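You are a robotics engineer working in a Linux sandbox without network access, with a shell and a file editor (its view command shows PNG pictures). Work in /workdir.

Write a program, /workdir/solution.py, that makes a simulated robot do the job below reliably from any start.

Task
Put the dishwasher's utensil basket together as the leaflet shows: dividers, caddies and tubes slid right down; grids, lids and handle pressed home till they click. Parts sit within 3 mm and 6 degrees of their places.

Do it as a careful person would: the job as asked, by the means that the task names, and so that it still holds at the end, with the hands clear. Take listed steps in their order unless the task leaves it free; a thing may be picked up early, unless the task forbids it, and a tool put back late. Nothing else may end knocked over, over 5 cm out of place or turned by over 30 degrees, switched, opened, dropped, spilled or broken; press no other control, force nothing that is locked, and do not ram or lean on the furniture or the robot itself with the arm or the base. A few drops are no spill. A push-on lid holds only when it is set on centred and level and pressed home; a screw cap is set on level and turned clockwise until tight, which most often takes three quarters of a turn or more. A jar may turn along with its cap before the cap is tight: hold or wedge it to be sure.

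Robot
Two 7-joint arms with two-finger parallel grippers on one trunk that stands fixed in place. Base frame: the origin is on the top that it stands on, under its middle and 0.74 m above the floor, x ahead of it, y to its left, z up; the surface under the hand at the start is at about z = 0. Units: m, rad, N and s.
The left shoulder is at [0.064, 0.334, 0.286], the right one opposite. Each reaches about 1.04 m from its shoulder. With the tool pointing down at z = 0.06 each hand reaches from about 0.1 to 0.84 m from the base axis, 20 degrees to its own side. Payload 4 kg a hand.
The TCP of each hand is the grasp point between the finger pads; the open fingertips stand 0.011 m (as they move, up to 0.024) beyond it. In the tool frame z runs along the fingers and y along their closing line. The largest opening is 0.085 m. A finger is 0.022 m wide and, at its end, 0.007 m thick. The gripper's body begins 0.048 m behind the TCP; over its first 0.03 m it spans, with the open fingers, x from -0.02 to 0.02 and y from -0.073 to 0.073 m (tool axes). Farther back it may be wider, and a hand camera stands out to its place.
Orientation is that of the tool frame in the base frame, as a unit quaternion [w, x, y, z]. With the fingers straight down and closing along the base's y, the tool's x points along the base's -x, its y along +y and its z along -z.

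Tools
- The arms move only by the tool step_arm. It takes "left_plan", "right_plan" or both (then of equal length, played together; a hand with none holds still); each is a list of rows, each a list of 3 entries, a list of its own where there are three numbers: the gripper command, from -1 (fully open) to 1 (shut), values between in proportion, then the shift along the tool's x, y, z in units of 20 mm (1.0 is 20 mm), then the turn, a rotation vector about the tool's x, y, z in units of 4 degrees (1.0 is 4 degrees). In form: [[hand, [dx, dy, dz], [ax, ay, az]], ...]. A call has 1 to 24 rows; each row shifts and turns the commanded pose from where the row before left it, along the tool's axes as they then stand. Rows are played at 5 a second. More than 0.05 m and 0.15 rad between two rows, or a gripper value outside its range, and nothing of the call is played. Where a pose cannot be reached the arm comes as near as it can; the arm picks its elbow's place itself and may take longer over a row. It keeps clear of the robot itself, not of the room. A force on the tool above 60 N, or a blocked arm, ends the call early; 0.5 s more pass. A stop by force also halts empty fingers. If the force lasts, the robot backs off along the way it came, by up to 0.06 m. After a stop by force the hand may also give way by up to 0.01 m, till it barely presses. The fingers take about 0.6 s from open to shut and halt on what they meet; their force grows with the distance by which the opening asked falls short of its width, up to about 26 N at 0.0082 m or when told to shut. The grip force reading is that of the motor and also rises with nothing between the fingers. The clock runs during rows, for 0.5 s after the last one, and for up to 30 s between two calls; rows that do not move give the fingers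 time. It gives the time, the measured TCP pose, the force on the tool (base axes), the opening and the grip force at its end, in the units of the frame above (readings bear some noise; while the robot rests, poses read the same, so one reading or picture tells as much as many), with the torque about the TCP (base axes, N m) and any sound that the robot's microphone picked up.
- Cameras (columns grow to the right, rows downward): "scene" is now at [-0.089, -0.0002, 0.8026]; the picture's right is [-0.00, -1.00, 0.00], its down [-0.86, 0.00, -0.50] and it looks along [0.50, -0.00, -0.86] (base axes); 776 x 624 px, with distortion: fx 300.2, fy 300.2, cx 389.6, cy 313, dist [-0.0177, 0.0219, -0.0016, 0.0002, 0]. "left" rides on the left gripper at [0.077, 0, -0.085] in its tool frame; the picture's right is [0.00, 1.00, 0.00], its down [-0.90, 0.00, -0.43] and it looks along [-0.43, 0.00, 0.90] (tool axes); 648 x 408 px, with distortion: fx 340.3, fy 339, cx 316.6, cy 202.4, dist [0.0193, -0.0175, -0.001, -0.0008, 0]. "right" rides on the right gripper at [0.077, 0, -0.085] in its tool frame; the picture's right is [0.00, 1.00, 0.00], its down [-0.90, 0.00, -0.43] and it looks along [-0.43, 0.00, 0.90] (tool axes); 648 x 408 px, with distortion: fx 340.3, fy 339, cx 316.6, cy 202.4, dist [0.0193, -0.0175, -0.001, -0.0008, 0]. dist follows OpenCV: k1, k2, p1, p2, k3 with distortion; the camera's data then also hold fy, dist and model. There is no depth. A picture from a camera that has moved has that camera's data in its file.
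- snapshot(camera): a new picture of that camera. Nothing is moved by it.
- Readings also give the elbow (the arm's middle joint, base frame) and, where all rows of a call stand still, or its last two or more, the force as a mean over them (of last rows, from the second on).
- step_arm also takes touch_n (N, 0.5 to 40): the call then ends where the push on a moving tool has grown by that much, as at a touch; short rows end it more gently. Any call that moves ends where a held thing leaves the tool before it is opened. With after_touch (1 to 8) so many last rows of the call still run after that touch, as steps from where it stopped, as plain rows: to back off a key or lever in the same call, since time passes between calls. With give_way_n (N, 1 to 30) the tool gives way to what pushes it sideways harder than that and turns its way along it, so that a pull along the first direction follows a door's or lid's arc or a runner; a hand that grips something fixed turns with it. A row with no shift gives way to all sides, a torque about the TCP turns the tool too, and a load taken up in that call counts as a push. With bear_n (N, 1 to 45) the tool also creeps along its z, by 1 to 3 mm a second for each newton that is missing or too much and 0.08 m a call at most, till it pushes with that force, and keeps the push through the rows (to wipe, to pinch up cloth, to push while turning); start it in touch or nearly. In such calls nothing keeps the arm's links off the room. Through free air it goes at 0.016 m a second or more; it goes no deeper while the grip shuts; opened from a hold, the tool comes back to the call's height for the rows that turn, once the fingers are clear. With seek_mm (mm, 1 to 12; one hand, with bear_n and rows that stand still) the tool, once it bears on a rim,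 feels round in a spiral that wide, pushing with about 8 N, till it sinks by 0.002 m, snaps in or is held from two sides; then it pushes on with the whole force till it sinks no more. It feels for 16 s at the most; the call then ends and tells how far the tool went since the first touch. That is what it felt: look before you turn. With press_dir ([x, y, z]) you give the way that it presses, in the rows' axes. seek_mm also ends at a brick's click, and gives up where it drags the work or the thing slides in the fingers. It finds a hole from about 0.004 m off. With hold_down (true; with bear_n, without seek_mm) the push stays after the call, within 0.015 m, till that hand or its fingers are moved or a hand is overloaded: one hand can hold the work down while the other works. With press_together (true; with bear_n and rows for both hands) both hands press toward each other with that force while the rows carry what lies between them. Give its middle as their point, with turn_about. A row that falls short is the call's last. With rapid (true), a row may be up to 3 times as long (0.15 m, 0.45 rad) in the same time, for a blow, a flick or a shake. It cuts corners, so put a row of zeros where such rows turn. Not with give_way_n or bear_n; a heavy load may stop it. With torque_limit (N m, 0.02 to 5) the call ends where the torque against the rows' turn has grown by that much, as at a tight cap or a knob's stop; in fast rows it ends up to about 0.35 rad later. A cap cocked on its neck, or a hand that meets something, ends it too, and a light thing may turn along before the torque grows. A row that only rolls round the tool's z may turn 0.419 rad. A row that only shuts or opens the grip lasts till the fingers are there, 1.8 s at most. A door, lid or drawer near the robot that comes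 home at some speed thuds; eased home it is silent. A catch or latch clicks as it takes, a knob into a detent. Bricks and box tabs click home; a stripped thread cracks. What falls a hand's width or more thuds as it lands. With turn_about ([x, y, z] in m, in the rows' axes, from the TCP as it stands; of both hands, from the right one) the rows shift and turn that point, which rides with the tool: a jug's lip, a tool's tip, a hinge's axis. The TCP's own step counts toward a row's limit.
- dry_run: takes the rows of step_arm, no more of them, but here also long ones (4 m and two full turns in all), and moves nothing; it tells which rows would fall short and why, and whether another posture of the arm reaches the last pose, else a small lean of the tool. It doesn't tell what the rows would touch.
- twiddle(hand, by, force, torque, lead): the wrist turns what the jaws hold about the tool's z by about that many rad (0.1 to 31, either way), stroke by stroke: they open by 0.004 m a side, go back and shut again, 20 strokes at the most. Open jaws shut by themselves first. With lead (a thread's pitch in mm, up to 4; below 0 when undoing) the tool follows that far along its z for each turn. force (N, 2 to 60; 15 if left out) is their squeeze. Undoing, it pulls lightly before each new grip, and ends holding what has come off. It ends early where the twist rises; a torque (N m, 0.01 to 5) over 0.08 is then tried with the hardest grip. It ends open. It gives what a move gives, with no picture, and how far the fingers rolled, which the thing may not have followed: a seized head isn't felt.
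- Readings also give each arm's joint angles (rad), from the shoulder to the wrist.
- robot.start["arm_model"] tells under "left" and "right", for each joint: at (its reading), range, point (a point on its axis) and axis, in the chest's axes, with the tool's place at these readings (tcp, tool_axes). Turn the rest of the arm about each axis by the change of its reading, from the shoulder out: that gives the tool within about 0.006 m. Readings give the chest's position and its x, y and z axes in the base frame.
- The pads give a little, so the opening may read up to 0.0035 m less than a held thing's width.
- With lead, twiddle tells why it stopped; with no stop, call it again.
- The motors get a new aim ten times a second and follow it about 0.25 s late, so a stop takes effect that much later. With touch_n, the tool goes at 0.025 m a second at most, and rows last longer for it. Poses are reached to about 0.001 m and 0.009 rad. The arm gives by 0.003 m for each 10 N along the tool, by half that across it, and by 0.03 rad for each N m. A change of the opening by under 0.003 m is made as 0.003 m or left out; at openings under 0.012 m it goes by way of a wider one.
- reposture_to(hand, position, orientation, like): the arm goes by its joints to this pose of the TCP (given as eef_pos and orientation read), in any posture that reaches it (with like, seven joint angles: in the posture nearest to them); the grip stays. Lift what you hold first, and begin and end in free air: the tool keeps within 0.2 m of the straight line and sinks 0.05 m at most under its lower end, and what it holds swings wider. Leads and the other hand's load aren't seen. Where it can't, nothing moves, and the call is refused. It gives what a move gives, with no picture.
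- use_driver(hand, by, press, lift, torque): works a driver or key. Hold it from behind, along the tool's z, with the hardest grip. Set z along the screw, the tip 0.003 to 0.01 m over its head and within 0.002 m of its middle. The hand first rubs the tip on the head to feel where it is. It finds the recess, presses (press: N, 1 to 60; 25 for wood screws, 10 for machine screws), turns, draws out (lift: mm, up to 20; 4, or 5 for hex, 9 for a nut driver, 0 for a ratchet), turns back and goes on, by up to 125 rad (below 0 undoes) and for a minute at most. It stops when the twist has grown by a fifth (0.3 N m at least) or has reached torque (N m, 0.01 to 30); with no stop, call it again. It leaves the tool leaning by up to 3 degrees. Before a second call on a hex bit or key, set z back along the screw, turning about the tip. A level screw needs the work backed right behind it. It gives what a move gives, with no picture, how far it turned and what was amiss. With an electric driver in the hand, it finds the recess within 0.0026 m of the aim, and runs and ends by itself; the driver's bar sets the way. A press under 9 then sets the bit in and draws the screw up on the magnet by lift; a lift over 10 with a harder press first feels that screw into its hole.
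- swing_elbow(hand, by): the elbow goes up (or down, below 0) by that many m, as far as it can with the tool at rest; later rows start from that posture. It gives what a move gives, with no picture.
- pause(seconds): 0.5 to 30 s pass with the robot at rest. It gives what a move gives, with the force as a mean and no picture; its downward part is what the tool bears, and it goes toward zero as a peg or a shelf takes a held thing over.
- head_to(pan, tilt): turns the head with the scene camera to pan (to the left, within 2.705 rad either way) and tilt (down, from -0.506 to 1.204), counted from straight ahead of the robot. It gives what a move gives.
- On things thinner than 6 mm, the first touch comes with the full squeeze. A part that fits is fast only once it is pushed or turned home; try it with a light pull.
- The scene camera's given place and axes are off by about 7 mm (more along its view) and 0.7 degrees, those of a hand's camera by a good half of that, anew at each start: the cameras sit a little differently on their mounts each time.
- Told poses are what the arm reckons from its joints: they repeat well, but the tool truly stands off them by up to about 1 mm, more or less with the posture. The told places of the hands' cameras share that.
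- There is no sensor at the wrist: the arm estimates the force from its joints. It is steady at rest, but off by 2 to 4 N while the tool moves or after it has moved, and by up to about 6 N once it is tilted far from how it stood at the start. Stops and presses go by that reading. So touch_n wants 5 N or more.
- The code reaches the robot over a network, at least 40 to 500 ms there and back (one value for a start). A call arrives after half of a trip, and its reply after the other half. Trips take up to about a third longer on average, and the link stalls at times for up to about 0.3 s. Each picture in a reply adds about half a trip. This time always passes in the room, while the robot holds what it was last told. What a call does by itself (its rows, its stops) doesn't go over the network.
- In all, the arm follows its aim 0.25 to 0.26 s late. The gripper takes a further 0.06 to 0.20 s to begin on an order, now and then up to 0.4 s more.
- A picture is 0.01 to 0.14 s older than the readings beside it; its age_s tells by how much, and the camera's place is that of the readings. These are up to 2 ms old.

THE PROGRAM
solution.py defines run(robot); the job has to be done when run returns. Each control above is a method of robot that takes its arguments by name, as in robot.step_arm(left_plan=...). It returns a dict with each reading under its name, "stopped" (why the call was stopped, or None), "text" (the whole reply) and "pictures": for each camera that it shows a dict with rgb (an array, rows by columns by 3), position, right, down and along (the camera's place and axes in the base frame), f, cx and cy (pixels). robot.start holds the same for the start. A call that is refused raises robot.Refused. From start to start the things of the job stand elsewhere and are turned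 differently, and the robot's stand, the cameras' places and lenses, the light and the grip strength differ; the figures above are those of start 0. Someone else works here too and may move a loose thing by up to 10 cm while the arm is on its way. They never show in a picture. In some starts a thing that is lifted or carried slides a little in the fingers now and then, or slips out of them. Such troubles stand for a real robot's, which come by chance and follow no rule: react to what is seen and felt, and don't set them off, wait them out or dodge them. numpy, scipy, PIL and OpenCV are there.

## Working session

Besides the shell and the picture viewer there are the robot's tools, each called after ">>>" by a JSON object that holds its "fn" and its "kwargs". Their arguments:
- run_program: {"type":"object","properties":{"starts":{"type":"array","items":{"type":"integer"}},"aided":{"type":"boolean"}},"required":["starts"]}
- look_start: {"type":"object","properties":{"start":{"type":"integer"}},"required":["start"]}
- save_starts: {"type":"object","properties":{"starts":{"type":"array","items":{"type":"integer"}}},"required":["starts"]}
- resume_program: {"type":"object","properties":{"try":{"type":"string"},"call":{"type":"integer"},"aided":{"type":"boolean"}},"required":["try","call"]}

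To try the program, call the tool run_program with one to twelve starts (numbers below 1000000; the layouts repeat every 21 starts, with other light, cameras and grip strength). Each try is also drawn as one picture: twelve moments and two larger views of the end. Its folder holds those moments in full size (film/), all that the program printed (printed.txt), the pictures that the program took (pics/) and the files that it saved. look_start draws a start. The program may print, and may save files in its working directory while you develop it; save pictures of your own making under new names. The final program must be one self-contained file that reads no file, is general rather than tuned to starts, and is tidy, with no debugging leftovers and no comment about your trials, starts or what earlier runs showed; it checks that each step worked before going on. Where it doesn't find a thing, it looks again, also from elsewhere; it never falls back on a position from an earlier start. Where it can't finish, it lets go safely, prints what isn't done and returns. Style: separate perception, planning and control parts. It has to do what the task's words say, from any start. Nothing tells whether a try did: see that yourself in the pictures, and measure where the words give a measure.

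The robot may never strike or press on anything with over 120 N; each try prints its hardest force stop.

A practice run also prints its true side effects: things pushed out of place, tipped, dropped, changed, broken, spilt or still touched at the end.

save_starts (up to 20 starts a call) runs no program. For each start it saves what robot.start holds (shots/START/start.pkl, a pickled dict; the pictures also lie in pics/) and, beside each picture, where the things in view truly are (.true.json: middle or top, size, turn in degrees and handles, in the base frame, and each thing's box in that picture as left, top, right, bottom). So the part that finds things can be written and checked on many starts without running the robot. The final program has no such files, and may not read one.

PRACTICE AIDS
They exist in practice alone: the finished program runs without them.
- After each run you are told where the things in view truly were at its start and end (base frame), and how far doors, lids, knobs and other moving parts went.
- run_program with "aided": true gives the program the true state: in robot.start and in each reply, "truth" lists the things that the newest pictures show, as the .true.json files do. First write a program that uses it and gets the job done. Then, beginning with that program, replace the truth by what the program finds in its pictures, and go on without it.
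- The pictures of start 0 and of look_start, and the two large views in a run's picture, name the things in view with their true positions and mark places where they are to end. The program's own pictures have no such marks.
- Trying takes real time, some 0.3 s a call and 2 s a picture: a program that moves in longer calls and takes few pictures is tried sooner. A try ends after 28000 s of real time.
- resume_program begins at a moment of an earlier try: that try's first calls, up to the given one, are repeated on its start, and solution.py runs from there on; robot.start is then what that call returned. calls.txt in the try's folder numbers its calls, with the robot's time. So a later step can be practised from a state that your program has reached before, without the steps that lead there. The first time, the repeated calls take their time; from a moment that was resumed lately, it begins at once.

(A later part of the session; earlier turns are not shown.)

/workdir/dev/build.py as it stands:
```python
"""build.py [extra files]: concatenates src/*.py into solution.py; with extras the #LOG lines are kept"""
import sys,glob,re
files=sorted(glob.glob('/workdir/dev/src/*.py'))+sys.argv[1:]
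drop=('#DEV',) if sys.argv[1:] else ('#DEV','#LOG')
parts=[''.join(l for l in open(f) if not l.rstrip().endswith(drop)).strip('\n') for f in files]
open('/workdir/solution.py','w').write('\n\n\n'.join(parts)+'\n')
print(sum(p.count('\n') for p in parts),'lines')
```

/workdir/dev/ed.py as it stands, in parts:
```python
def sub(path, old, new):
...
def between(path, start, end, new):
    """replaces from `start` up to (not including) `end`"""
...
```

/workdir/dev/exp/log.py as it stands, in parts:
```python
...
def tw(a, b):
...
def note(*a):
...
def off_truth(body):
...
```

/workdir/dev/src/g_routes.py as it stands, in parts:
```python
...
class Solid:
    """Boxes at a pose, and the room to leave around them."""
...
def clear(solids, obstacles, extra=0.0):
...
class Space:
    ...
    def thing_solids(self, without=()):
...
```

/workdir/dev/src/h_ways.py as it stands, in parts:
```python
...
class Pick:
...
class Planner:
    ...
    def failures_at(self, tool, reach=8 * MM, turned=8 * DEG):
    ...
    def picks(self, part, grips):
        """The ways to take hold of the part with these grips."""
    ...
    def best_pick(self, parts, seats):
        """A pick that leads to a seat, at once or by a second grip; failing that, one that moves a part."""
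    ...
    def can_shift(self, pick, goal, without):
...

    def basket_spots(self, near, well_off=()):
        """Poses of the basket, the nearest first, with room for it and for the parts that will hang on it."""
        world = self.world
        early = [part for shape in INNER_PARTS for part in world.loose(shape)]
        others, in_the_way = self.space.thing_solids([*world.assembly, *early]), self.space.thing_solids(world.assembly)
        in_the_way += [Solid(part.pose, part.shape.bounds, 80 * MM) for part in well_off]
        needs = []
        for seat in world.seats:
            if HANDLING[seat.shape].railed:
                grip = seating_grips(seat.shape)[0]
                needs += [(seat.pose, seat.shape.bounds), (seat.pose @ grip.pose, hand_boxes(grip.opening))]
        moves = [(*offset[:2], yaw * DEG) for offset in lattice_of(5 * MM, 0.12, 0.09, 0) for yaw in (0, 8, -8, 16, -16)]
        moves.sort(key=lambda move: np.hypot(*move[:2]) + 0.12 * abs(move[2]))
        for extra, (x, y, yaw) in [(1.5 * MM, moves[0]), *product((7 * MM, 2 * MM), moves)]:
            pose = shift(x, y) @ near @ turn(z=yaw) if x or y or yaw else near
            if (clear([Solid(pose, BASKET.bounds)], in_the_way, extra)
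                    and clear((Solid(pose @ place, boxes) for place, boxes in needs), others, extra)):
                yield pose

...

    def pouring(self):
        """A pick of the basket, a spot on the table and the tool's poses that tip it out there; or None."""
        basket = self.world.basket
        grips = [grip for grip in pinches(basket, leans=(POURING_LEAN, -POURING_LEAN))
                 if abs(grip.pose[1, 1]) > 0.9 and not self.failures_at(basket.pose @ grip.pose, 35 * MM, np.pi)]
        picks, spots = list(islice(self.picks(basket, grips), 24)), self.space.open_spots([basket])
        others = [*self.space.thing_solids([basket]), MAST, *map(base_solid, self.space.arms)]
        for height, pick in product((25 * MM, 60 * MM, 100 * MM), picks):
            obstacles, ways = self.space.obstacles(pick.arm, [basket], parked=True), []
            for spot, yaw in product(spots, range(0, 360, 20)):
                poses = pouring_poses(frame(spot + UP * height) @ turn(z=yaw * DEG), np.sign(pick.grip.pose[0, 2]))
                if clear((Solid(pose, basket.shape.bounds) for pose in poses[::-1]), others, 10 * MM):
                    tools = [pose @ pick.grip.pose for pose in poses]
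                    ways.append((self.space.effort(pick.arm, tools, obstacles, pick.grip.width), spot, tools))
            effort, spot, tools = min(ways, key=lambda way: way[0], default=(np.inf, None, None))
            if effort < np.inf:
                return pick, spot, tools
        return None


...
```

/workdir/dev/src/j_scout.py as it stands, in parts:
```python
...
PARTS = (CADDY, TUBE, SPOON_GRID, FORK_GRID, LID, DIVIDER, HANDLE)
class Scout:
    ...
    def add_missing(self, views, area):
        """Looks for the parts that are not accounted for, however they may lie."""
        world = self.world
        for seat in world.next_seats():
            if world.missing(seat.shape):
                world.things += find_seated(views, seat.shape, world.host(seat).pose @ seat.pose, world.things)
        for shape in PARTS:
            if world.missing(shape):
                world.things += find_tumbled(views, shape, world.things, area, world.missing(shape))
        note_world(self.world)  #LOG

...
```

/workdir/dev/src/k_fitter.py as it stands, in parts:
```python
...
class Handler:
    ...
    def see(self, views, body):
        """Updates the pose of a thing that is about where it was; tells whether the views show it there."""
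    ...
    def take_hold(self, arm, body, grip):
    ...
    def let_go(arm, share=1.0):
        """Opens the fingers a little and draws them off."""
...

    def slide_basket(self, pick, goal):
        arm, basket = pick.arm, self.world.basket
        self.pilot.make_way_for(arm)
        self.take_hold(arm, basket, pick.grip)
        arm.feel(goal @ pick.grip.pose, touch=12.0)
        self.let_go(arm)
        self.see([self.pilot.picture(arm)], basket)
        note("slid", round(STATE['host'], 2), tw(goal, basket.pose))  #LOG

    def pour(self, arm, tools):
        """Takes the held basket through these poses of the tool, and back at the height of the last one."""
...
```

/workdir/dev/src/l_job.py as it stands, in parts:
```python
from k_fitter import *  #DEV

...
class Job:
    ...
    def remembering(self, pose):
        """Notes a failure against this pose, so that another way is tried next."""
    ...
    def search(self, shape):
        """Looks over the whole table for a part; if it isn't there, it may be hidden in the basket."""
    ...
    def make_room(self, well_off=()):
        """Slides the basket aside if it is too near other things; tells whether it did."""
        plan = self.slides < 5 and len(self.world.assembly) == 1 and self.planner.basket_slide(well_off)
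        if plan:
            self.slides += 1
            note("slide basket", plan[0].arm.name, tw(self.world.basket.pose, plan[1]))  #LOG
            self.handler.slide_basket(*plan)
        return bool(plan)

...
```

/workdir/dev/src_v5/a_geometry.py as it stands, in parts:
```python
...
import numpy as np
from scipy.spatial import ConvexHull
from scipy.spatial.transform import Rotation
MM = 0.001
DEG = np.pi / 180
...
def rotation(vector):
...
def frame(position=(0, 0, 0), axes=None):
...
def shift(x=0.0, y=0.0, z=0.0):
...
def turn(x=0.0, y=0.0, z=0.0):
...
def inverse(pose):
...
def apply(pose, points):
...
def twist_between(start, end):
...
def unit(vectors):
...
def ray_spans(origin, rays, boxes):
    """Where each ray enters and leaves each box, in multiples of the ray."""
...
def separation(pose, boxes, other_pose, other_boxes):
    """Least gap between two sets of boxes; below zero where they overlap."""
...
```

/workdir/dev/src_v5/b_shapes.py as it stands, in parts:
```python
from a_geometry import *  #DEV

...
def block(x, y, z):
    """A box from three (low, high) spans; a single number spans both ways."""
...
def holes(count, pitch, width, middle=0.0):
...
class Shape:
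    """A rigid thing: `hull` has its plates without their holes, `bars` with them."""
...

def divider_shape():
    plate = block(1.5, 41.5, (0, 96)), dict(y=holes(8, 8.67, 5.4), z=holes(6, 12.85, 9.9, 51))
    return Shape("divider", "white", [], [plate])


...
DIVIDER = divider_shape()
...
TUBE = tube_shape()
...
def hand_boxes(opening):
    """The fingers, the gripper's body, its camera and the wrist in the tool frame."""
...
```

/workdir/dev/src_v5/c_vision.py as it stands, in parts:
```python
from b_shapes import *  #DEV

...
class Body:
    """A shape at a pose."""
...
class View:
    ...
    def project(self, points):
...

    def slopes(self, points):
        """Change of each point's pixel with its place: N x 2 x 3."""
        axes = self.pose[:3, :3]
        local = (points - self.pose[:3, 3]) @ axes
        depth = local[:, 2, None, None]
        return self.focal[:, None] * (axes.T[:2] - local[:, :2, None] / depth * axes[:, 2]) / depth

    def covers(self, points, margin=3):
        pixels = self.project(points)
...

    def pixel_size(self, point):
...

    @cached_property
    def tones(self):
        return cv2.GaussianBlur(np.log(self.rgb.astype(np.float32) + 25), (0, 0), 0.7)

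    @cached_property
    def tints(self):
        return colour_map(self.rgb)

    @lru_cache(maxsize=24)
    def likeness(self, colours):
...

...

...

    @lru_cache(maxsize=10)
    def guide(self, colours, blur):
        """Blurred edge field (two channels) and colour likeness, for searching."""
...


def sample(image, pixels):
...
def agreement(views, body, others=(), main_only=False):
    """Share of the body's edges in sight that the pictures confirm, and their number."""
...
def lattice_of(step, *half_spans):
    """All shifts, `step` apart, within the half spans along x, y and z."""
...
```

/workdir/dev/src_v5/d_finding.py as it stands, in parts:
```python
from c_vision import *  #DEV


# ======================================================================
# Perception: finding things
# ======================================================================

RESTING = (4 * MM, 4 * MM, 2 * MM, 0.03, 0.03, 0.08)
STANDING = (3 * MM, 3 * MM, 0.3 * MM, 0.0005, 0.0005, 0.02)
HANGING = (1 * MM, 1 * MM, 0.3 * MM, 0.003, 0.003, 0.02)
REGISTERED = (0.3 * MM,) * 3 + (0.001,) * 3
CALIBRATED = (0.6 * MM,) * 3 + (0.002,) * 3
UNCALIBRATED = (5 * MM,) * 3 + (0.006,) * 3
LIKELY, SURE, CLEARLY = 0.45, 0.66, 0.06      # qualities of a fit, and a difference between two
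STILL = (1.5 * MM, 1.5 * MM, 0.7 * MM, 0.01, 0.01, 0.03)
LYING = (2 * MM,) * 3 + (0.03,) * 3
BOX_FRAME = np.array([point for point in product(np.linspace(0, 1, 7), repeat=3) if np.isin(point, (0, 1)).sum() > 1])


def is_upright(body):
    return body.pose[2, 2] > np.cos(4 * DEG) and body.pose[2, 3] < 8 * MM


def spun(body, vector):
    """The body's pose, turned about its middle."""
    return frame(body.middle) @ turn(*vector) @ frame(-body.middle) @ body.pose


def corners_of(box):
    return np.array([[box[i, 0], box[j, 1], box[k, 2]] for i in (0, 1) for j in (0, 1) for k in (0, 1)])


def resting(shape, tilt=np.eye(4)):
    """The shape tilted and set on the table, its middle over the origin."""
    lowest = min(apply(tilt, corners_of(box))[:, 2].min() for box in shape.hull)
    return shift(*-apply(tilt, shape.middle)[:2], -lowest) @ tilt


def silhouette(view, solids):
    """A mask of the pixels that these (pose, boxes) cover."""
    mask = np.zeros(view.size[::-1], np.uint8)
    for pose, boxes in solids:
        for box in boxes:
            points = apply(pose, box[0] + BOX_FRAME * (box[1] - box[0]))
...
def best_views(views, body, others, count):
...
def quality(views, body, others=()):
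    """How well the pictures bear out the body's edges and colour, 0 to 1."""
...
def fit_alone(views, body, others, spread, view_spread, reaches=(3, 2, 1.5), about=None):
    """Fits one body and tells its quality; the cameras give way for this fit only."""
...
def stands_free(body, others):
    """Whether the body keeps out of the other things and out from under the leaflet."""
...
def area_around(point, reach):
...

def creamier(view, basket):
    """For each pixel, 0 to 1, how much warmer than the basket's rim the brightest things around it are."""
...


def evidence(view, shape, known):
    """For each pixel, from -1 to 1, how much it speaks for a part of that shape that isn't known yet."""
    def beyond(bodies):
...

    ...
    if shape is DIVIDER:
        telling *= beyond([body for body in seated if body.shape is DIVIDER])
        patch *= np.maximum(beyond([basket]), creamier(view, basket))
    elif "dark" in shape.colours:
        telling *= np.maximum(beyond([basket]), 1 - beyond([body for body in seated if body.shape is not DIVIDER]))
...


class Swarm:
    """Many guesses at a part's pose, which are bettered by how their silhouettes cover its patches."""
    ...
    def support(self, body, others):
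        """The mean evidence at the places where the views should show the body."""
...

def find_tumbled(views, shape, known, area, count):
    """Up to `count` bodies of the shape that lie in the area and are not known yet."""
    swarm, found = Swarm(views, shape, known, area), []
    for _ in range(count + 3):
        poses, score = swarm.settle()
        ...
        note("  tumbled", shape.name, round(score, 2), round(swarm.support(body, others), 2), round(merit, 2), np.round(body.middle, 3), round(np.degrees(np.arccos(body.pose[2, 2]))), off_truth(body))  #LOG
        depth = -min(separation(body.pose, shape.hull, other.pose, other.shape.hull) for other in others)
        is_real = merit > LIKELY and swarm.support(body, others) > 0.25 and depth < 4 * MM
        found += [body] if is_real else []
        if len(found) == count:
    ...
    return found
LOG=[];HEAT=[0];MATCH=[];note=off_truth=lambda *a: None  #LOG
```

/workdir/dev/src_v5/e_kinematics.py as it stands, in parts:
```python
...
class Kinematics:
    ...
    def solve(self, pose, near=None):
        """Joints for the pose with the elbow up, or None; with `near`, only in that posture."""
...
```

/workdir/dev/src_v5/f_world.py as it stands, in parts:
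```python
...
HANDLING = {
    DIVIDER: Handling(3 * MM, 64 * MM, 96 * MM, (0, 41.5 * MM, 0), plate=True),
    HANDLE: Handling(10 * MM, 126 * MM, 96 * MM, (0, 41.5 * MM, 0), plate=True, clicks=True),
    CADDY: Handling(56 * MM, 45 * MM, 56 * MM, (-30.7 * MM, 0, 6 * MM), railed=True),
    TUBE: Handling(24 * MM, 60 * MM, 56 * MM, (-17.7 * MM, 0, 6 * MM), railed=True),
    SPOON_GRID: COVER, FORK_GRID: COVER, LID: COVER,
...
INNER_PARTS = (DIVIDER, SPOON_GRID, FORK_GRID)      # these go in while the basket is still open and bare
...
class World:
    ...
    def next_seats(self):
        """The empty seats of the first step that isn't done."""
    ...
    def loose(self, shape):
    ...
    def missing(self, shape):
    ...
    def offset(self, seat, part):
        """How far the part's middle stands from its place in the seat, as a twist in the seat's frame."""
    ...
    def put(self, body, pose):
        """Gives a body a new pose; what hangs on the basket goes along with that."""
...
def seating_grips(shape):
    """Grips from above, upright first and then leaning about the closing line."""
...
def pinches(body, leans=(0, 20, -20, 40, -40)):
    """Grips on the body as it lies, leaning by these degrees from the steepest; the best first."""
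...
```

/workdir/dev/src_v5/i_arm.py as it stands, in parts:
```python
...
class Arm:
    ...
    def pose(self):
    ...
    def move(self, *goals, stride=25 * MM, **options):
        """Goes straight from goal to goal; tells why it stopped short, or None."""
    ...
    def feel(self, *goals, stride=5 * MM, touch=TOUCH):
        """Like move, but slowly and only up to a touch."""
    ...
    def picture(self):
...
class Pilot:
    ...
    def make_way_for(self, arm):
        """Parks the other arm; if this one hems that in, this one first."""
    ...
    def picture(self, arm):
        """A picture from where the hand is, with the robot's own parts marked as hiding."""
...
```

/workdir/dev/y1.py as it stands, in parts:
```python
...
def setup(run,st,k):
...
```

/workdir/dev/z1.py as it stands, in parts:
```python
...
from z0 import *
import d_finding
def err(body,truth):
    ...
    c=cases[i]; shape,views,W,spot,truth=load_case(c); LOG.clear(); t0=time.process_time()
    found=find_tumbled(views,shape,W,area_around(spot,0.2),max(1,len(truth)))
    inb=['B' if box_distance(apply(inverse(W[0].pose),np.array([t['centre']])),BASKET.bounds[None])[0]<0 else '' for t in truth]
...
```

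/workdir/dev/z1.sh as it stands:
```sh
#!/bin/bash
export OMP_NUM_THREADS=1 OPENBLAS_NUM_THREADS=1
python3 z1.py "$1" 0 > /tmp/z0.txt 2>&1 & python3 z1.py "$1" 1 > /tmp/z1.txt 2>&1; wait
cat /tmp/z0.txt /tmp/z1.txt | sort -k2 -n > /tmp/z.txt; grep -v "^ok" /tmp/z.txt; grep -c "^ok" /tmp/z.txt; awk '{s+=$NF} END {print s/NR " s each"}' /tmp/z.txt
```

```bash
cd /workdir/dev && cat > e1.py <<'EOF'
from ed import *
sub('a_geometry', 'from scipy.spatial import ConvexHull', 'from scipy.spatial import ConvexHull, cKDTree')
sub('b_shapes', '''def divider_shape():
    plate = block(1.5, 41.5, (0, 96)), dict(y=holes(8, 8.67, 5.4), z=holes(6, 12.85, 9.9, 51))
    return Shape("divider", "white", [], [plate])
''', '''DIVIDER_HOLES = dict(y=holes(8, 8.67, 5.4), z=holes(6, 12.85, 9.9, 51))


def divider_shape():
    return Shape("divider", "white", [], [(block(1.5, 41.5, (0, 96)), DIVIDER_HOLES)])
''')
sub('c_vision', '''    def slopes(self, points):''', '''    def rays(self, pixels):
        """The directions in which these pixels look, in the camera's frame and with a depth of one."""
        flat = cv2.undistortPoints(((pixels - self.centre) / self.focal)[:, None], np.eye(3), self.distortion)
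        return np.column_stack([flat[:, 0], np.ones(len(flat))])

    def slopes(self, points):''')
sub('c_vision', '''    @lru_cache(maxsize=10)
    def guide(''', '''    @cached_property
    def hollows(self):
        """How much each pixel belongs to a small patch that is darker than all around it, 0 to 1."""
        brightness = cv2.GaussianBlur(self.tones.mean(2), (0, 0), 0.6)
        depth = cv2.morphologyEx(brightness, cv2.MORPH_BLACKHAT, cv2.getStructuringElement(cv2.MORPH_ELLIPSE, (13, 13)))
        return depth / np.maximum(cv2.dilate(depth, np.ones((5, 5))), 0.15)

    @lru_cache(maxsize=10)
    def guide(''')
sub('d_finding', '''def find_tumbled(views, shape, known, area, count):
    """Up to `count` bodies of the shape that lie in the area and are not known yet."""
    swarm, found = Swarm(views, shape, known, area), []
''', '''def penetration(body, others):
    """How deep the body would reach into other things or the table."""
    lowest = apply(body.pose, body.shape.outline)[:, 2].min()
    return -min(0.0, lowest, *(separation(body.pose, body.shape.hull, other.pose, other.shape.hull) for other in others))


def find_tumbled(views, shape, known, area, count):
    """Up to `count` bodies of the shape that lie in the area and are not known yet."""
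    swarm, found = Swarm(views, shape, known, area), []
''')
sub('d_finding', '''        depth = -min(separation(body.pose, shape.hull, other.pose, other.shape.hull) for other in others)
        is_real = merit > LIKELY and swarm.support(body, others) > 0.25 and depth < 4 * MM
''', '''        is_real = merit > LIKELY and swarm.support(body, others) > 0.25 and penetration(body, others) < 4 * MM
''')
sub('d_finding', '''LOG=[];HEAT''', '''

# ======================================================================
# Perception: a divider by its holes, where its colour doesn't set it off
# ======================================================================

HOLE_PLACES = np.array(list(product([0.0], *(np.mean(spans, axis=1) for spans in DIVIDER_HOLES.values()))))
HOLE_PITCH = np.ptp(HOLE_PLACES[[0, len(DIVIDER_HOLES["z"]) + 1]], axis=0)


def hole_grids(view):
    """Sets of dark patches in rows and columns: their numbers along both, and their rays."""
    _, _, stats, centres = cv2.connectedComponentsWithStats((view.hollows > 0.45).astype(np.uint8), connectivity=4)
    small = (stats[:, cv2.CC_STAT_AREA] > 4) & (stats[:, cv2.CC_STAT_AREA] < 250)
    centres, sizes = centres[small], np.log(stats[small, cv2.CC_STAT_AREA])
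    tree, taken, cells = cKDTree(centres), np.zeros(len(centres), bool), lattice_of(1, 8, 8)
    terms = np.column_stack([np.ones(len(cells)), cells, cells ** 2, cells.prod(1)])
    for seed, centre in enumerate(centres if len(centres) > 8 else ()):
        first, *steps = centres[tree.query(centre, 9)[1][1:]] - centre
        second = next((step for step in steps if abs(unit(step) @ unit(first)) < 0.8), None)
        if taken[seed] or second is None or np.linalg.norm(second) > 30:
            continue
        expected, matched = centre + cells @ (first, second), ~cells.any(1)
        for _ in range(10):
            misses, nearest = tree.query(expected)
            adjoining = np.abs(cells[:, None] - cells[matched]).sum(2).min(1) < 2
            matched = adjoining & (misses < 0.15 * np.linalg.norm(first) + 0.6) & (np.abs(sizes[nearest] - sizes[seed]) < 0.9)
            if matched.sum() < 4:
                break
            normal = terms[matched].T @ terms[matched] + np.diag([1e-6] * 3 + [10] * 3)
            expected = terms @ np.linalg.solve(normal, terms[matched].T @ centres[nearest[matched]])
        if matched.sum() > 8 and taken[nearest[matched]].mean() < 0.7:
            taken[nearest[matched]] = True
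            yield cells[matched], view.rays(centres[nearest[matched]])


def through_known_holes(view, rays, known):
    """The share of the rays that pass through a hole in the first known plate they meet."""
    def distances(body, boxes):
        camera = inverse(body.pose) @ view.pose
        enter, leave = ray_spans(camera[:3, 3], unit(rays) @ camera[:3, :3].T, boxes)
        return np.where(enter < leave, enter, 9.0).min(1)

    plates, bars = np.min([(distances(body, body.shape.hull), distances(body, body.shape.bars))
                           for body in known if body.shape.perforated], axis=0)
    return (bars > plates + 3 * MM).mean()


def hole_planes(views, view, cells, rays):
    """Where the holes would lie if they were a divider's: how well the other views agree, a frame, the holes in it."""
    for shear, order in product((0, 1, -1), (1, -1)):
        numbers = (cells + np.outer(cells[:, 1], (shear, 0)))[:, ::order]
        spots = np.column_stack([np.zeros(len(cells)), numbers - np.median(numbers, axis=0).round()]) * HOLE_PITCH
        _, turns, places, _ = cv2.solvePnPGeneric(spots, rays[:, :2].copy(), np.eye(3), None, flags=cv2.SOLVEPNP_IPPE)
        for vector, place in zip(turns, places):
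            plane = view.pose @ frame(place.ravel(), rotation(vector))
            shifts = np.outer(np.linspace(-0.06, 0.06, 25), plane[:3, 3] - view.pose[:3, 3])
            scores = np.zeros(len(shifts))
            for other in [other for other in views if other is not view]:
                on_holes, on_bars = (sample(other.hollows, other.project(apply(plane, points) + shifts[:, None]))
                                     for points in (spots, spots + HOLE_PITCH / 2))
                scores += np.maximum(0, (on_holes - on_bars).sum(1)) / (len(spots) + 20)
            yield scores.max(), frame(shifts[scores.argmax()]) @ plane, spots


def fit_on_holes(views, plane, spots, others):
    """The divider that fits best with its holes at these spots of the plane, and its quality."""
    places = [way @ frame(-hole) for way in (np.eye(4), turn(x=np.pi)) for hole in HOLE_PLACES]
    places = [place for place in places if (cKDTree(apply(place, HOLE_PLACES)).query(spots)[0] < 1 * MM).mean() > 0.8
              and penetration(Body(DIVIDER, plane @ place), others) < 10 * MM]
    body = Body(DIVIDER, plane @ places[0] if places else plane)
    views = places and best_views(views, body, others, 4)
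    if not views:
        return body, 0.0
    scores = search(views, body, [plane @ place for place in places], lattice_of(*[2 * MM] * 4), 2 * MM, others)
    place = places[scores.max(1).argmax()]
    body.pose = plane @ place
    fit_alone(views, body, others, (3 * MM,) * 3 + (0.08,) * 3, CALIBRATED)
    body = max((Body(DIVIDER, body.pose @ inverse(place) @ other_place) for other_place in places),
               key=lambda trial: quality(views, trial, others) + agreement(views, trial, others, True)[0]
               - penetration(trial, others) / (30 * MM))
    return body, fit_alone(views, body, others, LYING, CALIBRATED)


def find_by_holes(views, known, area, count):
    """Up to `count` dividers in the area that are not known yet."""
    guesses = [guess for view in views for cells, rays in hole_grids(view) if through_known_holes(view, rays, known) < 0.8
               for guess in hole_planes(views, view, cells, rays)]
    low, high, found = (*area[0], -8 * MM), (*area[1], 0.17), []
    guesses = [guess for guess in guesses if np.all((low < guess[1][:3, 3]) & (guess[1][:3, 3] < high))]
    for _, plane, spots in sorted(guesses, key=lambda guess: -guess[0])[:10]:
        others = [*known, *found]
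        if len(found) < count and stands_free(Body(DIVIDER, plane @ frame(-DIVIDER.middle)), others):
            body, merit = fit_on_holes(views, plane, spots, others)
            if merit > LIKELY: note("  by holes", round(merit, 2), np.round(body.middle, 3), round(penetration(body, others) / MM), off_truth(body))  #LOG
            if merit > SURE and penetration(body, others) < 4 * MM and stands_free(body, others):
                found.append(body)
    return found
LOG=[];HEAT''')
sub('j_scout', '''        for shape in PARTS:
            if world.missing(shape):
                world.things += find_tumbled''', '''        if world.missing(DIVIDER):
            world.things += find_by_holes(views, world.things, area, world.missing(DIVIDER))
        for shape in PARTS:
            if world.missing(shape):
                world.things += find_tumbled''')
sub('./z1.py', '''    found=find_tumbled(views,shape,W,area_around(spot,0.2),max(1,len(truth)))''', '''    n=max(1,len(truth)); found=find_by_holes(views,W,area_around(spot,0.2),n) if shape is DIVIDER else []
    if len(found)<n: found+=find_tumbled(views,shape,W+found,area_around(spot,0.2),n-len(found))''')
EOF
python3 e1.py; ./z1.sh divider | cut -c1-150; cp src/d_finding.py /tmp/d_keep.py; sed -i 's/patch \*= np.maximum(beyond(\[basket\]), creamier(view, basket))/patch *= beyond([basket])/' src/d_finding.py;  ./z1.sh divider | cut -c1-150
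```

```text
MISS 15 16 2 39 divider Bz49t95 Bz35t51 | sup0.17 rough70 0.58:68 0.58:67 ; sup0.09 rough133 0.51:8 0.50:14 46s
MISS 50 20 14 37 divider Bz52t0 | sup0.34 rough7 0.52:6 0.51:6 29s
54
3.19643 s each
MISS 15 16 2 39 divider Bz49t95 Bz35t51 | sup0.00 rough136 0.43:193 0.39:167 24s
MISS 50 20 14 37 divider Bz52t0 |  5s
MISS 70 22 17 29 divider Bz51t15 |  4s
53
2.08929 s each
```

```bash
cd /workdir/dev && cat > e1.py <<'EOF'
from ed import *
between('d_finding', 'def creamier(view, basket):', 'def evidence(view, shape, known):', '')
sub('d_finding', '''        telling *= beyond([body for body in seated if body.shape is DIVIDER])
        patch *= beyond([basket])
''', '''        telling *= beyond([basket])
''')
between('h_ways', '    def basket_spots(self, near, well_off=()):', '    def pouring(self):', '''    def basket_spots(self, near, in_the_way):
        """Poses of the basket, the nearest first, clear of these solids and with room for what will hang on it."""
        world = self.world
        early = {*INNER_PARTS, *(seat.shape for seat in world.next_seats())}
        others = self.space.thing_solids([*world.assembly, *(part for shape in early for part in world.loose(shape))])
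        taken = [(inverse(world.basket.pose) @ body.pose, body.shape.bounds) for body in world.assembly]
        needed = []
        for seat in world.seats:
            if HANDLING[seat.shape].railed and not seat.part:
                grip = seating_grips(seat.shape)[0]
                needed += [(seat.pose, seat.shape.bounds), (seat.pose @ grip.pose, hand_boxes(grip.opening))]
        moves = [(*offset[:2], yaw * DEG) for offset in lattice_of(5 * MM, 0.12, 0.09, 0) for yaw in (0, 8, -8, 16, -16)]
        moves.sort(key=lambda move: np.hypot(*move[:2]) + 0.12 * abs(move[2]))
        for extra, (x, y, yaw) in [(1.5 * MM, moves[0]), *product((7 * MM, 2 * MM), moves)]:
            pose = shift(x, y) @ near @ turn(z=yaw) if x or y or yaw else near
            if all(clear((Solid(pose @ place, boxes) for place, boxes in room), obstacles, extra)
                   for room, obstacles in ((taken, in_the_way), (needed, others))):
                yield pose

    def basket_slide(self, well_off):
        """A pick with which to slide the basket to where it has room, and that pose; None if it may stay."""
        basket, assembly = self.world.basket, self.world.assembly
        in_the_way = [Solid(part.pose, part.shape.bounds, 80 * MM) for part in well_off]
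        if next(self.basket_spots(basket.pose, in_the_way), basket.pose) is basket.pose:
            return None
        goal = next(self.basket_spots(basket.pose, in_the_way + self.space.thing_solids(assembly)), None)
        grips = [grip for grip in pinches(basket, leans=[0])
                 if abs(grip.pose[1, 1]) > 0.9 and not self.failures_at(basket.pose @ grip.pose, 25 * MM, np.pi)]
        return next(((pick, goal) for pick in self.picks(basket, grips)
                     if goal is not None and self.can_shift(pick, goal, assembly)), None)

    def basket_return(self, arm, place):
        """Where to stand the held basket: at that place, unless something lies there now."""
        pick, spots = Pick(arm, arm.load, arm.grip, 0.0), self.basket_spots(place, self.space.thing_solids())
        return next((pose for pose in islice(spots, 200) if self.can_shift(pick, pose, [])), place)

''')
between('k_fitter', '    def slide_basket(self, pick, goal):', '        self.see([self.pilot.picture(arm)], basket)', '''    def slide_basket(self, pick, goal):
        arm, basket = pick.arm, self.world.basket
        self.pilot.make_way_for(arm)
        self.take_hold(arm, basket, pick.grip)
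        start = basket.pose
        arm.feel(goal @ pick.grip.pose, touch=12.0)
        self.let_go(arm)
        reached, basket.pose = basket.pose, start
        self.world.put(basket, reached)
''')
between('l_job', '        plan = self.slides < 5 and', '        return bool(plan)', '''        plan = self.slides < 6 and self.planner.basket_slide(well_off)
        if plan:
            pick, goal = plan
            self.slides += 1
            note("slide basket", pick.arm.name, tw(self.world.basket.pose, goal))  #LOG
            with self.remembering(pick.part.pose @ pick.grip.pose):
                self.handler.slide_basket(pick, goal)
''')
EOF
python3 e1.py; cat v2.py | head -30; cat > y4.py <<'EOF'
from y1 import *
sh,w,sp,pl=setup(26,33,145)
part=w.loose(TUBE)[0]; print(part.middle, w.basket.middle,[b.shape.name for b in w.assembly],[s.shape.name for s in w.next_seats()])
t=time.time(); print(pl.basket_slide([]), time.time()-t)
t=time.time(); r=pl.basket_slide([part]); print(time.time()-t, r and (r[0].arm.name, r[0].grip.width, r[0].grip.pose[:3,3], twist_between(w.basket.pose,r[1])))
w.put(w.basket,r[1]); p=pl.best_pick([part],w.next_seats()); print(p and (p.arm.name,p.grip.width,p.cost))
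EOF
python3 y4.py; ./z1.sh divider | cut -c1-150
```

```text
from sh import *
from f_world import *
np.set_printoptions(precision=1)
def full_world(s):
    w=World(); w.things=world_of(s); w.basket=w.things[0]
    for seat,f in zip(w.seats,s['seats']):
        if f:
            if HANDLING[seat.shape].railed:
                seat.part=min([b for b in w.things if b.shape.name==seat.shape.name],key=lambda b:np.linalg.norm(b.pose[:3,3]-(w.basket.pose@seat.pose)[:3,3]))
            else:
                p=Body(seat.shape,w.host(seat).pose@seat.pose); w.things.append(p); w.fill(seat,p)
    return w
if __name__=='__main__':
  sh=loadrun(15,int(sys.argv[1])); last=-10
  for k in range(17,len(sh)-1):
    a,b=sh[k],sh[k+1]
    if a['load'] and b['cam']!=a['cam'] and k>last+6:
        last=k
        w=full_world(a); vs=[view_of(a),view_of(b)]; before=[v.pose for v in vs]; p0=w.basket.pose
        ag=[agreement([v],w.basket,w.things)[0] for v in vs]
        fit(vs,{w.basket:Play(p0,STANDING)},w.things[1:],[(0.1*MM,)*3+(0.0003,)*3,(2*MM,)*3+(0.006,)*3],reaches=(3,3,2,1.5))
        m=w.basket.middle
        e=apply(vs[1].pose@inverse(before[1]),m)-m
        print(k,a['load'],a['cam'],np.round(ag,2).tolist(),np.round([agreement([v],w.basket,w.things)[0] for v in vs],2).tolist(),'basket',tw(p0,w.basket.pose),'cam',tw(np.eye(4),inverse(before[1])@vs[1].pose),'at basket',e/MM)
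[0.49 0.2  0.02] [0.42 0.15 0.06] ['basket', 'caddy', 'caddy', 'tube'] ['tube']
None 0.02722907066345215
2.2093231678009033 ('left', np.float64(0.006), array([0.02, 0.  , 0.13]), array([-0.1 , -0.01,  0.  ,  0.  ,  0.  ,  0.  ]))
('left', np.float64(0.02283), np.float64(0.45661171544141105))
MISS 15 16 2 39 divider Bz49t95 Bz35t51 | sup0.00 rough136 0.39:167 0.38:167 23s
MISS 50 20 14 37 divider Bz52t0 |  5s
MISS 70 22 17 29 divider Bz51t15 |  4s
53
1.96429 s each
```

```bash
cd /workdir/dev; cp -r src src_v6; ls; wc -l src/*; cat cfg.txt
```

```text
build.py
cal0.pkl
cal0.py
cal1.pkl
cal1.py
cal2.pkl
cal2.py
cases.pkl
cfg.txt
clean_v4.py
col1.pkl
col1.py
col2.py
col3.py
col4.py
crop.py
data.py
dims.py
dv.py
e1.py
e2.py
ed.py
ev.sh
exp
f1.py
f2.py
f3.py
lg.sh
lib0.py
meas.py
mock.py
mont.py
ov0.py
q1.py
q2.py
q2.sh
resume.txt
sh.py
sm.py
sm.sh
src
src_v1
src_v2
src_v3
src_v3b
src_v4
src_v5
src_v6
t1.py
t2.py
t3.py
t4.py
t5.py
t6.py
t7.py
t8.py
t9.py
u1.py
u2.py
u3.py
u4.py
u5.py
u6.py
u7.py
v1.py
v2.py
v3.py
v4.py
w1.py
w2.py
w3.py
x1.py
x2.py
x3.py
x4.py
x5.py
x6.py
x7.py
x8.py
y1.py
y2.py
y3.py
y4.py
z0.py
z1.py
z1.sh
z2.py
   122 src/a_geometry.py
   243 src/b_shapes.py
   337 src/c_vision.py
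   592 src/d_finding.py
    74 src/e_kinematics.py
   201 src/f_world.py
   212 src/g_routes.py
   267 src/h_ways.py
   199 src/i_arm.py
   148 src/j_scout.py
   337 src/k_fitter.py
   193 src/l_job.py
  2925 total
dict(seed=2, prob=dict(default=0.4, divider=0), when=(1,9))
```

```bash
cd /workdir/dev; cat src/l_job.py; cat exp/inject.py
```

```text
from k_fitter import *  #DEV


# ======================================================================
# The job
# ======================================================================

PATIENCE = 30       # looks, moves and tries that may go by without a part being seated


class GivenUp(Exception):
    pass


class Job:
    def __init__(self, robot):
        readings = dict(robot.start)
        self.arms = [Arm(robot, readings, name) for name in ("left", "right")]
        self.world = World()
        self.space = Space(self.world, self.arms)
        self.planner = Planner(self.world, self.space)
        self.pilot = Pilot(self.space)
        self.scout = Scout(self.world, self.space, self.pilot)
        self.handler = Handler(self.world, self.space, self.pilot)
        self.fitter = Fitter(self.world, self.space, self.pilot, self.handler)
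        self.doubtful_place = None      # where to look before going on
        self.basket_place = None        # where the basket stood before it was lifted
        self.searches, self.slides = 0, 0

    def run(self):
        try:
            self.scout.first_look()
            while self.world.next_seats():
                self.fill_one_seat()
        except Exception as reason:
            print("Stopped:", reason)
            note(traceback.format_exc())  #LOG
        self.finish()

    def fill_one_seat(self):
        seats = self.world.next_seats()
        self.searches, self.planner.failed = 0, []
        for _ in range(PATIENCE):
            try:
                self.advance(self.world.next_seats())
            except Trouble as trouble:
                note("TROUBLE", trouble)  #LOG
                self.doubtful_place = self.doubtful_place if trouble.place is None else trouble.place
                if isinstance(trouble, Slipped) and trouble.body is not self.world.basket:
                    self.world.things.remove(trouble.body)
            if any(seat.part for seat in seats):
                return
        raise GivenUp(f"a {seats[0].shape.name} could not be put in")

    def advance(self, seats):
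        """Does the next thing that is needed to fill one of the seats."""
        world, shape = self.world, seats[0].shape
        if self.doubtful_place is not None:
            place, self.doubtful_place = self.doubtful_place, None
            return self.scout.look_around(place)
        holder = next((arm for arm in self.arms if arm.load), None)
        if holder:
            return self.pass_on(holder, seats)
        parts = world.loose(shape)
        for seat, part in product(seats, parts):
            home = world.host(seat).pose @ seat.pose
            if world.lodges_in(seat, part) and not self.planner.failures_at(home):
                with self.remembering(home):
                    return self.press_home(seat, part)
        if world.missing(shape) and (self.searches < 3 or not parts):
            return self.search(shape)
        strays = list(filter(world.is_astray, parts))
        if not strays:
            self.make_room()
        pick = self.planner.best_pick(strays or parts, seats)
        if strays and shape in INNER_PARTS and (pick is None or len(self.planner.failed) > 1):
            return self.tip_out(strays)
        if pick is None:
            return self.free_up((strays or parts)[0])
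        note_pick(pick)  #LOG
        with self.remembering(pick.part.pose @ pick.grip.pose):
            self.handler.pick(pick)
        return self.pass_on(pick.arm, seats)

    @contextmanager
    def remembering(self, pose):
        """Notes a failure against this pose, so that another way is tried next."""
        try:
            yield
        except Slipped:
            raise
        except Trouble:
            self.planner.failed.append(pose)
            raise

    def pass_on(self, arm, seats):
        """Takes the held part to a seat, or to where it can be gripped better."""
        part = arm.load
        placing = part.shape is seats[0].shape and self.planner.onward(arm, part, arm.grip, seats)
        note_placing(placing)  #LOG
        if not placing:
            self.lay_down(arm)
        elif placing.seat:
            with self.remembering(self.world.host(placing.seat).pose @ placing.goal @ arm.grip.pose):
                self.fitter.mount(arm, placing)
        elif placing.taking:
            self.handler.hand_over(arm, placing)
        else:
            self.handler.set_down(arm, placing.goal)

    def lay_down(self, arm):
        if arm.load is self.world.basket:
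            goal = self.planner.basket_return(arm, self.basket_place)
            note("basket back", tw(self.basket_place, goal))  #LOG
        else:
            goal = self.planner.laying(arm, arm.load, arm.grip)
        if goal is None:
            raise GivenUp(f"there is no room to lay the {arm.load.shape.name} down")
        self.handler.set_down(arm, goal)
        self.doubtful_place = goal[:3, 3]

    def free_up(self, part):
        """Where no hand gets at a part: slides the basket away from it, or else drags it into the open."""
        if self.make_room(well_off=[part]):
            self.doubtful_place = part.middle
            return
        plan = self.planner.dragging(part)
        if not plan:
            self.planner.failed = []
            raise Trouble(f"no hand gets at the {part.shape.name}", part.middle)
        pick, move = plan
        note("drag", pick.arm.name, np.round(part.middle, 3), np.round(move, 3), round(pick.cost, 1))  #LOG
        self.planner.failed.append(part.pose @ pick.grip.pose)
        self.doubtful_place = part.middle + move / 2
        self.handler.drag(pick, move)

    def press_home(self, seat, part):
        pick = cheapest(self.planner.picks(part, seating_grips(part.shape)))
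        if pick is None:
            raise Trouble(f"no hand gets at the {part.shape.name} to press it home")
        self.fitter.press_home(pick)
        self.fitter.confirm(self.scout.views_of(part.middle), seat, part)

    def search(self, shape):
        """Looks over the whole table for a part; if it isn't there, it may be hidden in the basket."""
        self.searches += 1
        if self.searches > 4:
            raise GivenUp(f"a {shape.name} is nowhere to be seen")
        if self.searches % 2 == 0 and shape in INNER_PARTS:
            self.tip_out([])
        else:
            self.scout.search_table(0.3 + 0.04 * self.searches)

    def tip_out(self, strays):
        """Pours what lies loose in the basket onto the table."""
        plan = self.planner.pouring()
        note("tip out", plan and (plan[0].arm.name, plan[1], np.round(plan[0].grip.pose[:3, 3] / MM)))  #LOG
        if plan is None:
            raise GivenUp("the basket can't be tipped out")
        (pick, spot, tools), self.basket_place = plan, self.world.basket.pose
        with self.remembering(pick.part.pose @ pick.grip.pose):
            self.handler.pick(pick)
        self.world.things = [body for body in self.world.things if body not in strays]
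        self.world.empty_divider_seats()
        self.planner.failed, self.doubtful_place = [], (spot + self.basket_place[:3, 3]) / 2
        self.handler.pour(pick.arm, tools)

    def make_room(self, well_off=()):
        """Slides the basket aside if it is too near other things; tells whether it did."""
        plan = self.slides < 6 and self.planner.basket_slide(well_off)
        if plan:
            pick, goal = plan
            self.slides += 1
            note("slide basket", pick.arm.name, tw(self.world.basket.pose, goal))  #LOG
            with self.remembering(pick.part.pose @ pick.grip.pose):
                self.handler.slide_basket(pick, goal)
        return bool(plan)

    def finish(self):
        """Lets go of whatever is held, takes the hands clear and tells what is left to do."""
        for arm, release in product(self.arms, (self.lay_down, self.handler.set_down_below)):
            with suppress(Exception):
                if arm.load:
                    release(arm)
        for arm in self.arms:
            with suppress(Exception):
                self.pilot.make_way_for(arm)
        left = [seat.shape.name for seat in self.world.seats if not seat.part]
        print("Not done: " + ", ".join(left) if left else "The basket is put together.")


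def run(robot):
    Job(robot).run()
CFG = eval(open('/workdir/dev/cfg.txt').read())
_call = Arm.call
INJ = dict(load=None, left=-1, done=set())
def _inject(self, control, **arguments):
    if self.load is not None and self.load.shape.name != 'basket':
        if 'rng' not in INJ: INJ['rng'] = np.random.default_rng(int(STATE['job'].world.basket.middle[0] * 1e3) + CFG['seed'])
        if INJ['load'] is not self.load:
            INJ['from'] = self.load.middle; INJ['load'] = self.load; w = STATE['job'].world; key = sum(s.part is not None for s in w.seats) + 13 - len(w.seats)
            INJ['left'] = INJ['rng'].integers(*CFG.get('when', (1, 11))) if key not in INJ['done'] and INJ['rng'].uniform() < CFG['prob'].get(self.load.shape.name, CFG['prob']['default']) else -1
            INJ['done'].add(key)
        INJ['left'] -= 1
        if INJ['left'] == 0:
            row = lambda c: {f'{self.name}_plan': [[c, [0, 0, 0], [0, 0, 0]]] * 3}
            if CFG.get('to'):
                job, r = STATE['job'], INJ['rng']; b = job.world.basket; kind = CFG['to'][r.integers(len(CFG['to']))]
                place = {'in': lambda: apply(b.pose, (r.uniform(-0.07, 0.07), r.uniform(-0.02, 0.02), 0)), 'rim': lambda: apply(b.pose, (r.uniform(-0.12, 0.12), r.uniform(-0.06, 0.06), 0)),
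                         'way': lambda: b.middle + r.uniform(0.2, 1) * (INJ['from'] - b.middle) + r.normal(0, 0.02, 3), 'mast': lambda: np.array([r.uniform(0.1, 0.16), r.uniform(-0.15, 0.2), 0])}[kind]()
                to = frame((*place[:2], 0.14 + self.load.middle[2] - Solid(self.load.pose, self.load.shape.bounds).low[2])) @ turn(z=r.uniform(-0.6, 0.6)) @ frame(-self.load.middle) @ self.aim
                with suppress(Trouble): job.pilot.make_way_for(self); job.pilot.travel(self, to)
                note('INJECT at', kind)
                if self.load is None: return _call(self, 'pause', seconds=0.5)
            elif self.load.shape.name in CFG.get('aim', ()):
                b, r = STATE['job'].world.basket, INJ['rng']; off = b.middle - self.load.middle
                if np.hypot(*off[:2]) < 0.2:
                    to = frame(self.load.middle + off * (1, 1, 0) * r.uniform(0.4, 1) + UP * 0.025) @ turn(z=r.uniform(-0.7, 0.7)) @ frame(-self.load.middle) @ self.aim
                    self.move(shift(z=0.025) @ self.aim, to)
            self.robot.step_arm(**row(float(np.clip(1 - 2 * (self.grip.width + 8 * MM) / WIDEST, -1, 1)))); self.robot.step_arm(**row(self.command))
            STATE['calls'] += 2
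            note('INJECT', self.load.shape.name, np.round(self.load.middle, 3))
            control, arguments = 'pause', dict(seconds=0.5); self.aim = self.pose
    return _call(self, control, **arguments)
Arm.call = _inject
def experiment(job):
    w = job.world
    job.scout.first_look()
    with suppress(Trouble): job.make_room()
    for name in CFG.get('skip', ()):
        w.seats = [s for s in w.seats if s.shape.name != name]
    while w.next_seats() and w.next_seats()[0].shape.name != CFG.get('until'):
        try:
            job.fill_one_seat()
        except (Trouble, GivenUp) as reason:
            note('GIVEN UP', reason)
            shape = w.next_seats()[0].shape
            w.seats = [s for s in w.seats if s.part or not (s.shape is shape or s.on and not s.on.part)]
            if any(a.load for a in job.arms): break
    job.finish()
```

```bash
cd /workdir/dev; python3 build.py exp/log.py exp/inject.py; wc -l ../solution.py; cat ev.sh lg.sh
```

```text
2977 lines
3017 ../solution.py
#!/bin/bash
# ev.sh RRR start : events only
./lg.sh $1 $2 ${3:-130} | grep -v " miss \| entry \|  down \| down [-0-9]\| work \|recheck\| world \| mount \|basket \[(np\|route [a-z]* [0-9]\|watcher\|follow basket 0.[6-9]\|see [a-z ]* 0.[6-9]\| short \|-> seat"
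#!/bin/bash
# lg.sh run start : compact log
sed -e 's/  */ /g' -e 's/\[ /[/g' -e 's/ \]/]/g' -e 's/\.\([] ]\)/\1/g' -e 's/-0\([] ]\)/0\1/g' /workdir/runs/$1_start$2/log.txt | grep -v "stopped step_arm stopped in row.*touch" | cut -c1-${3:-230}
```

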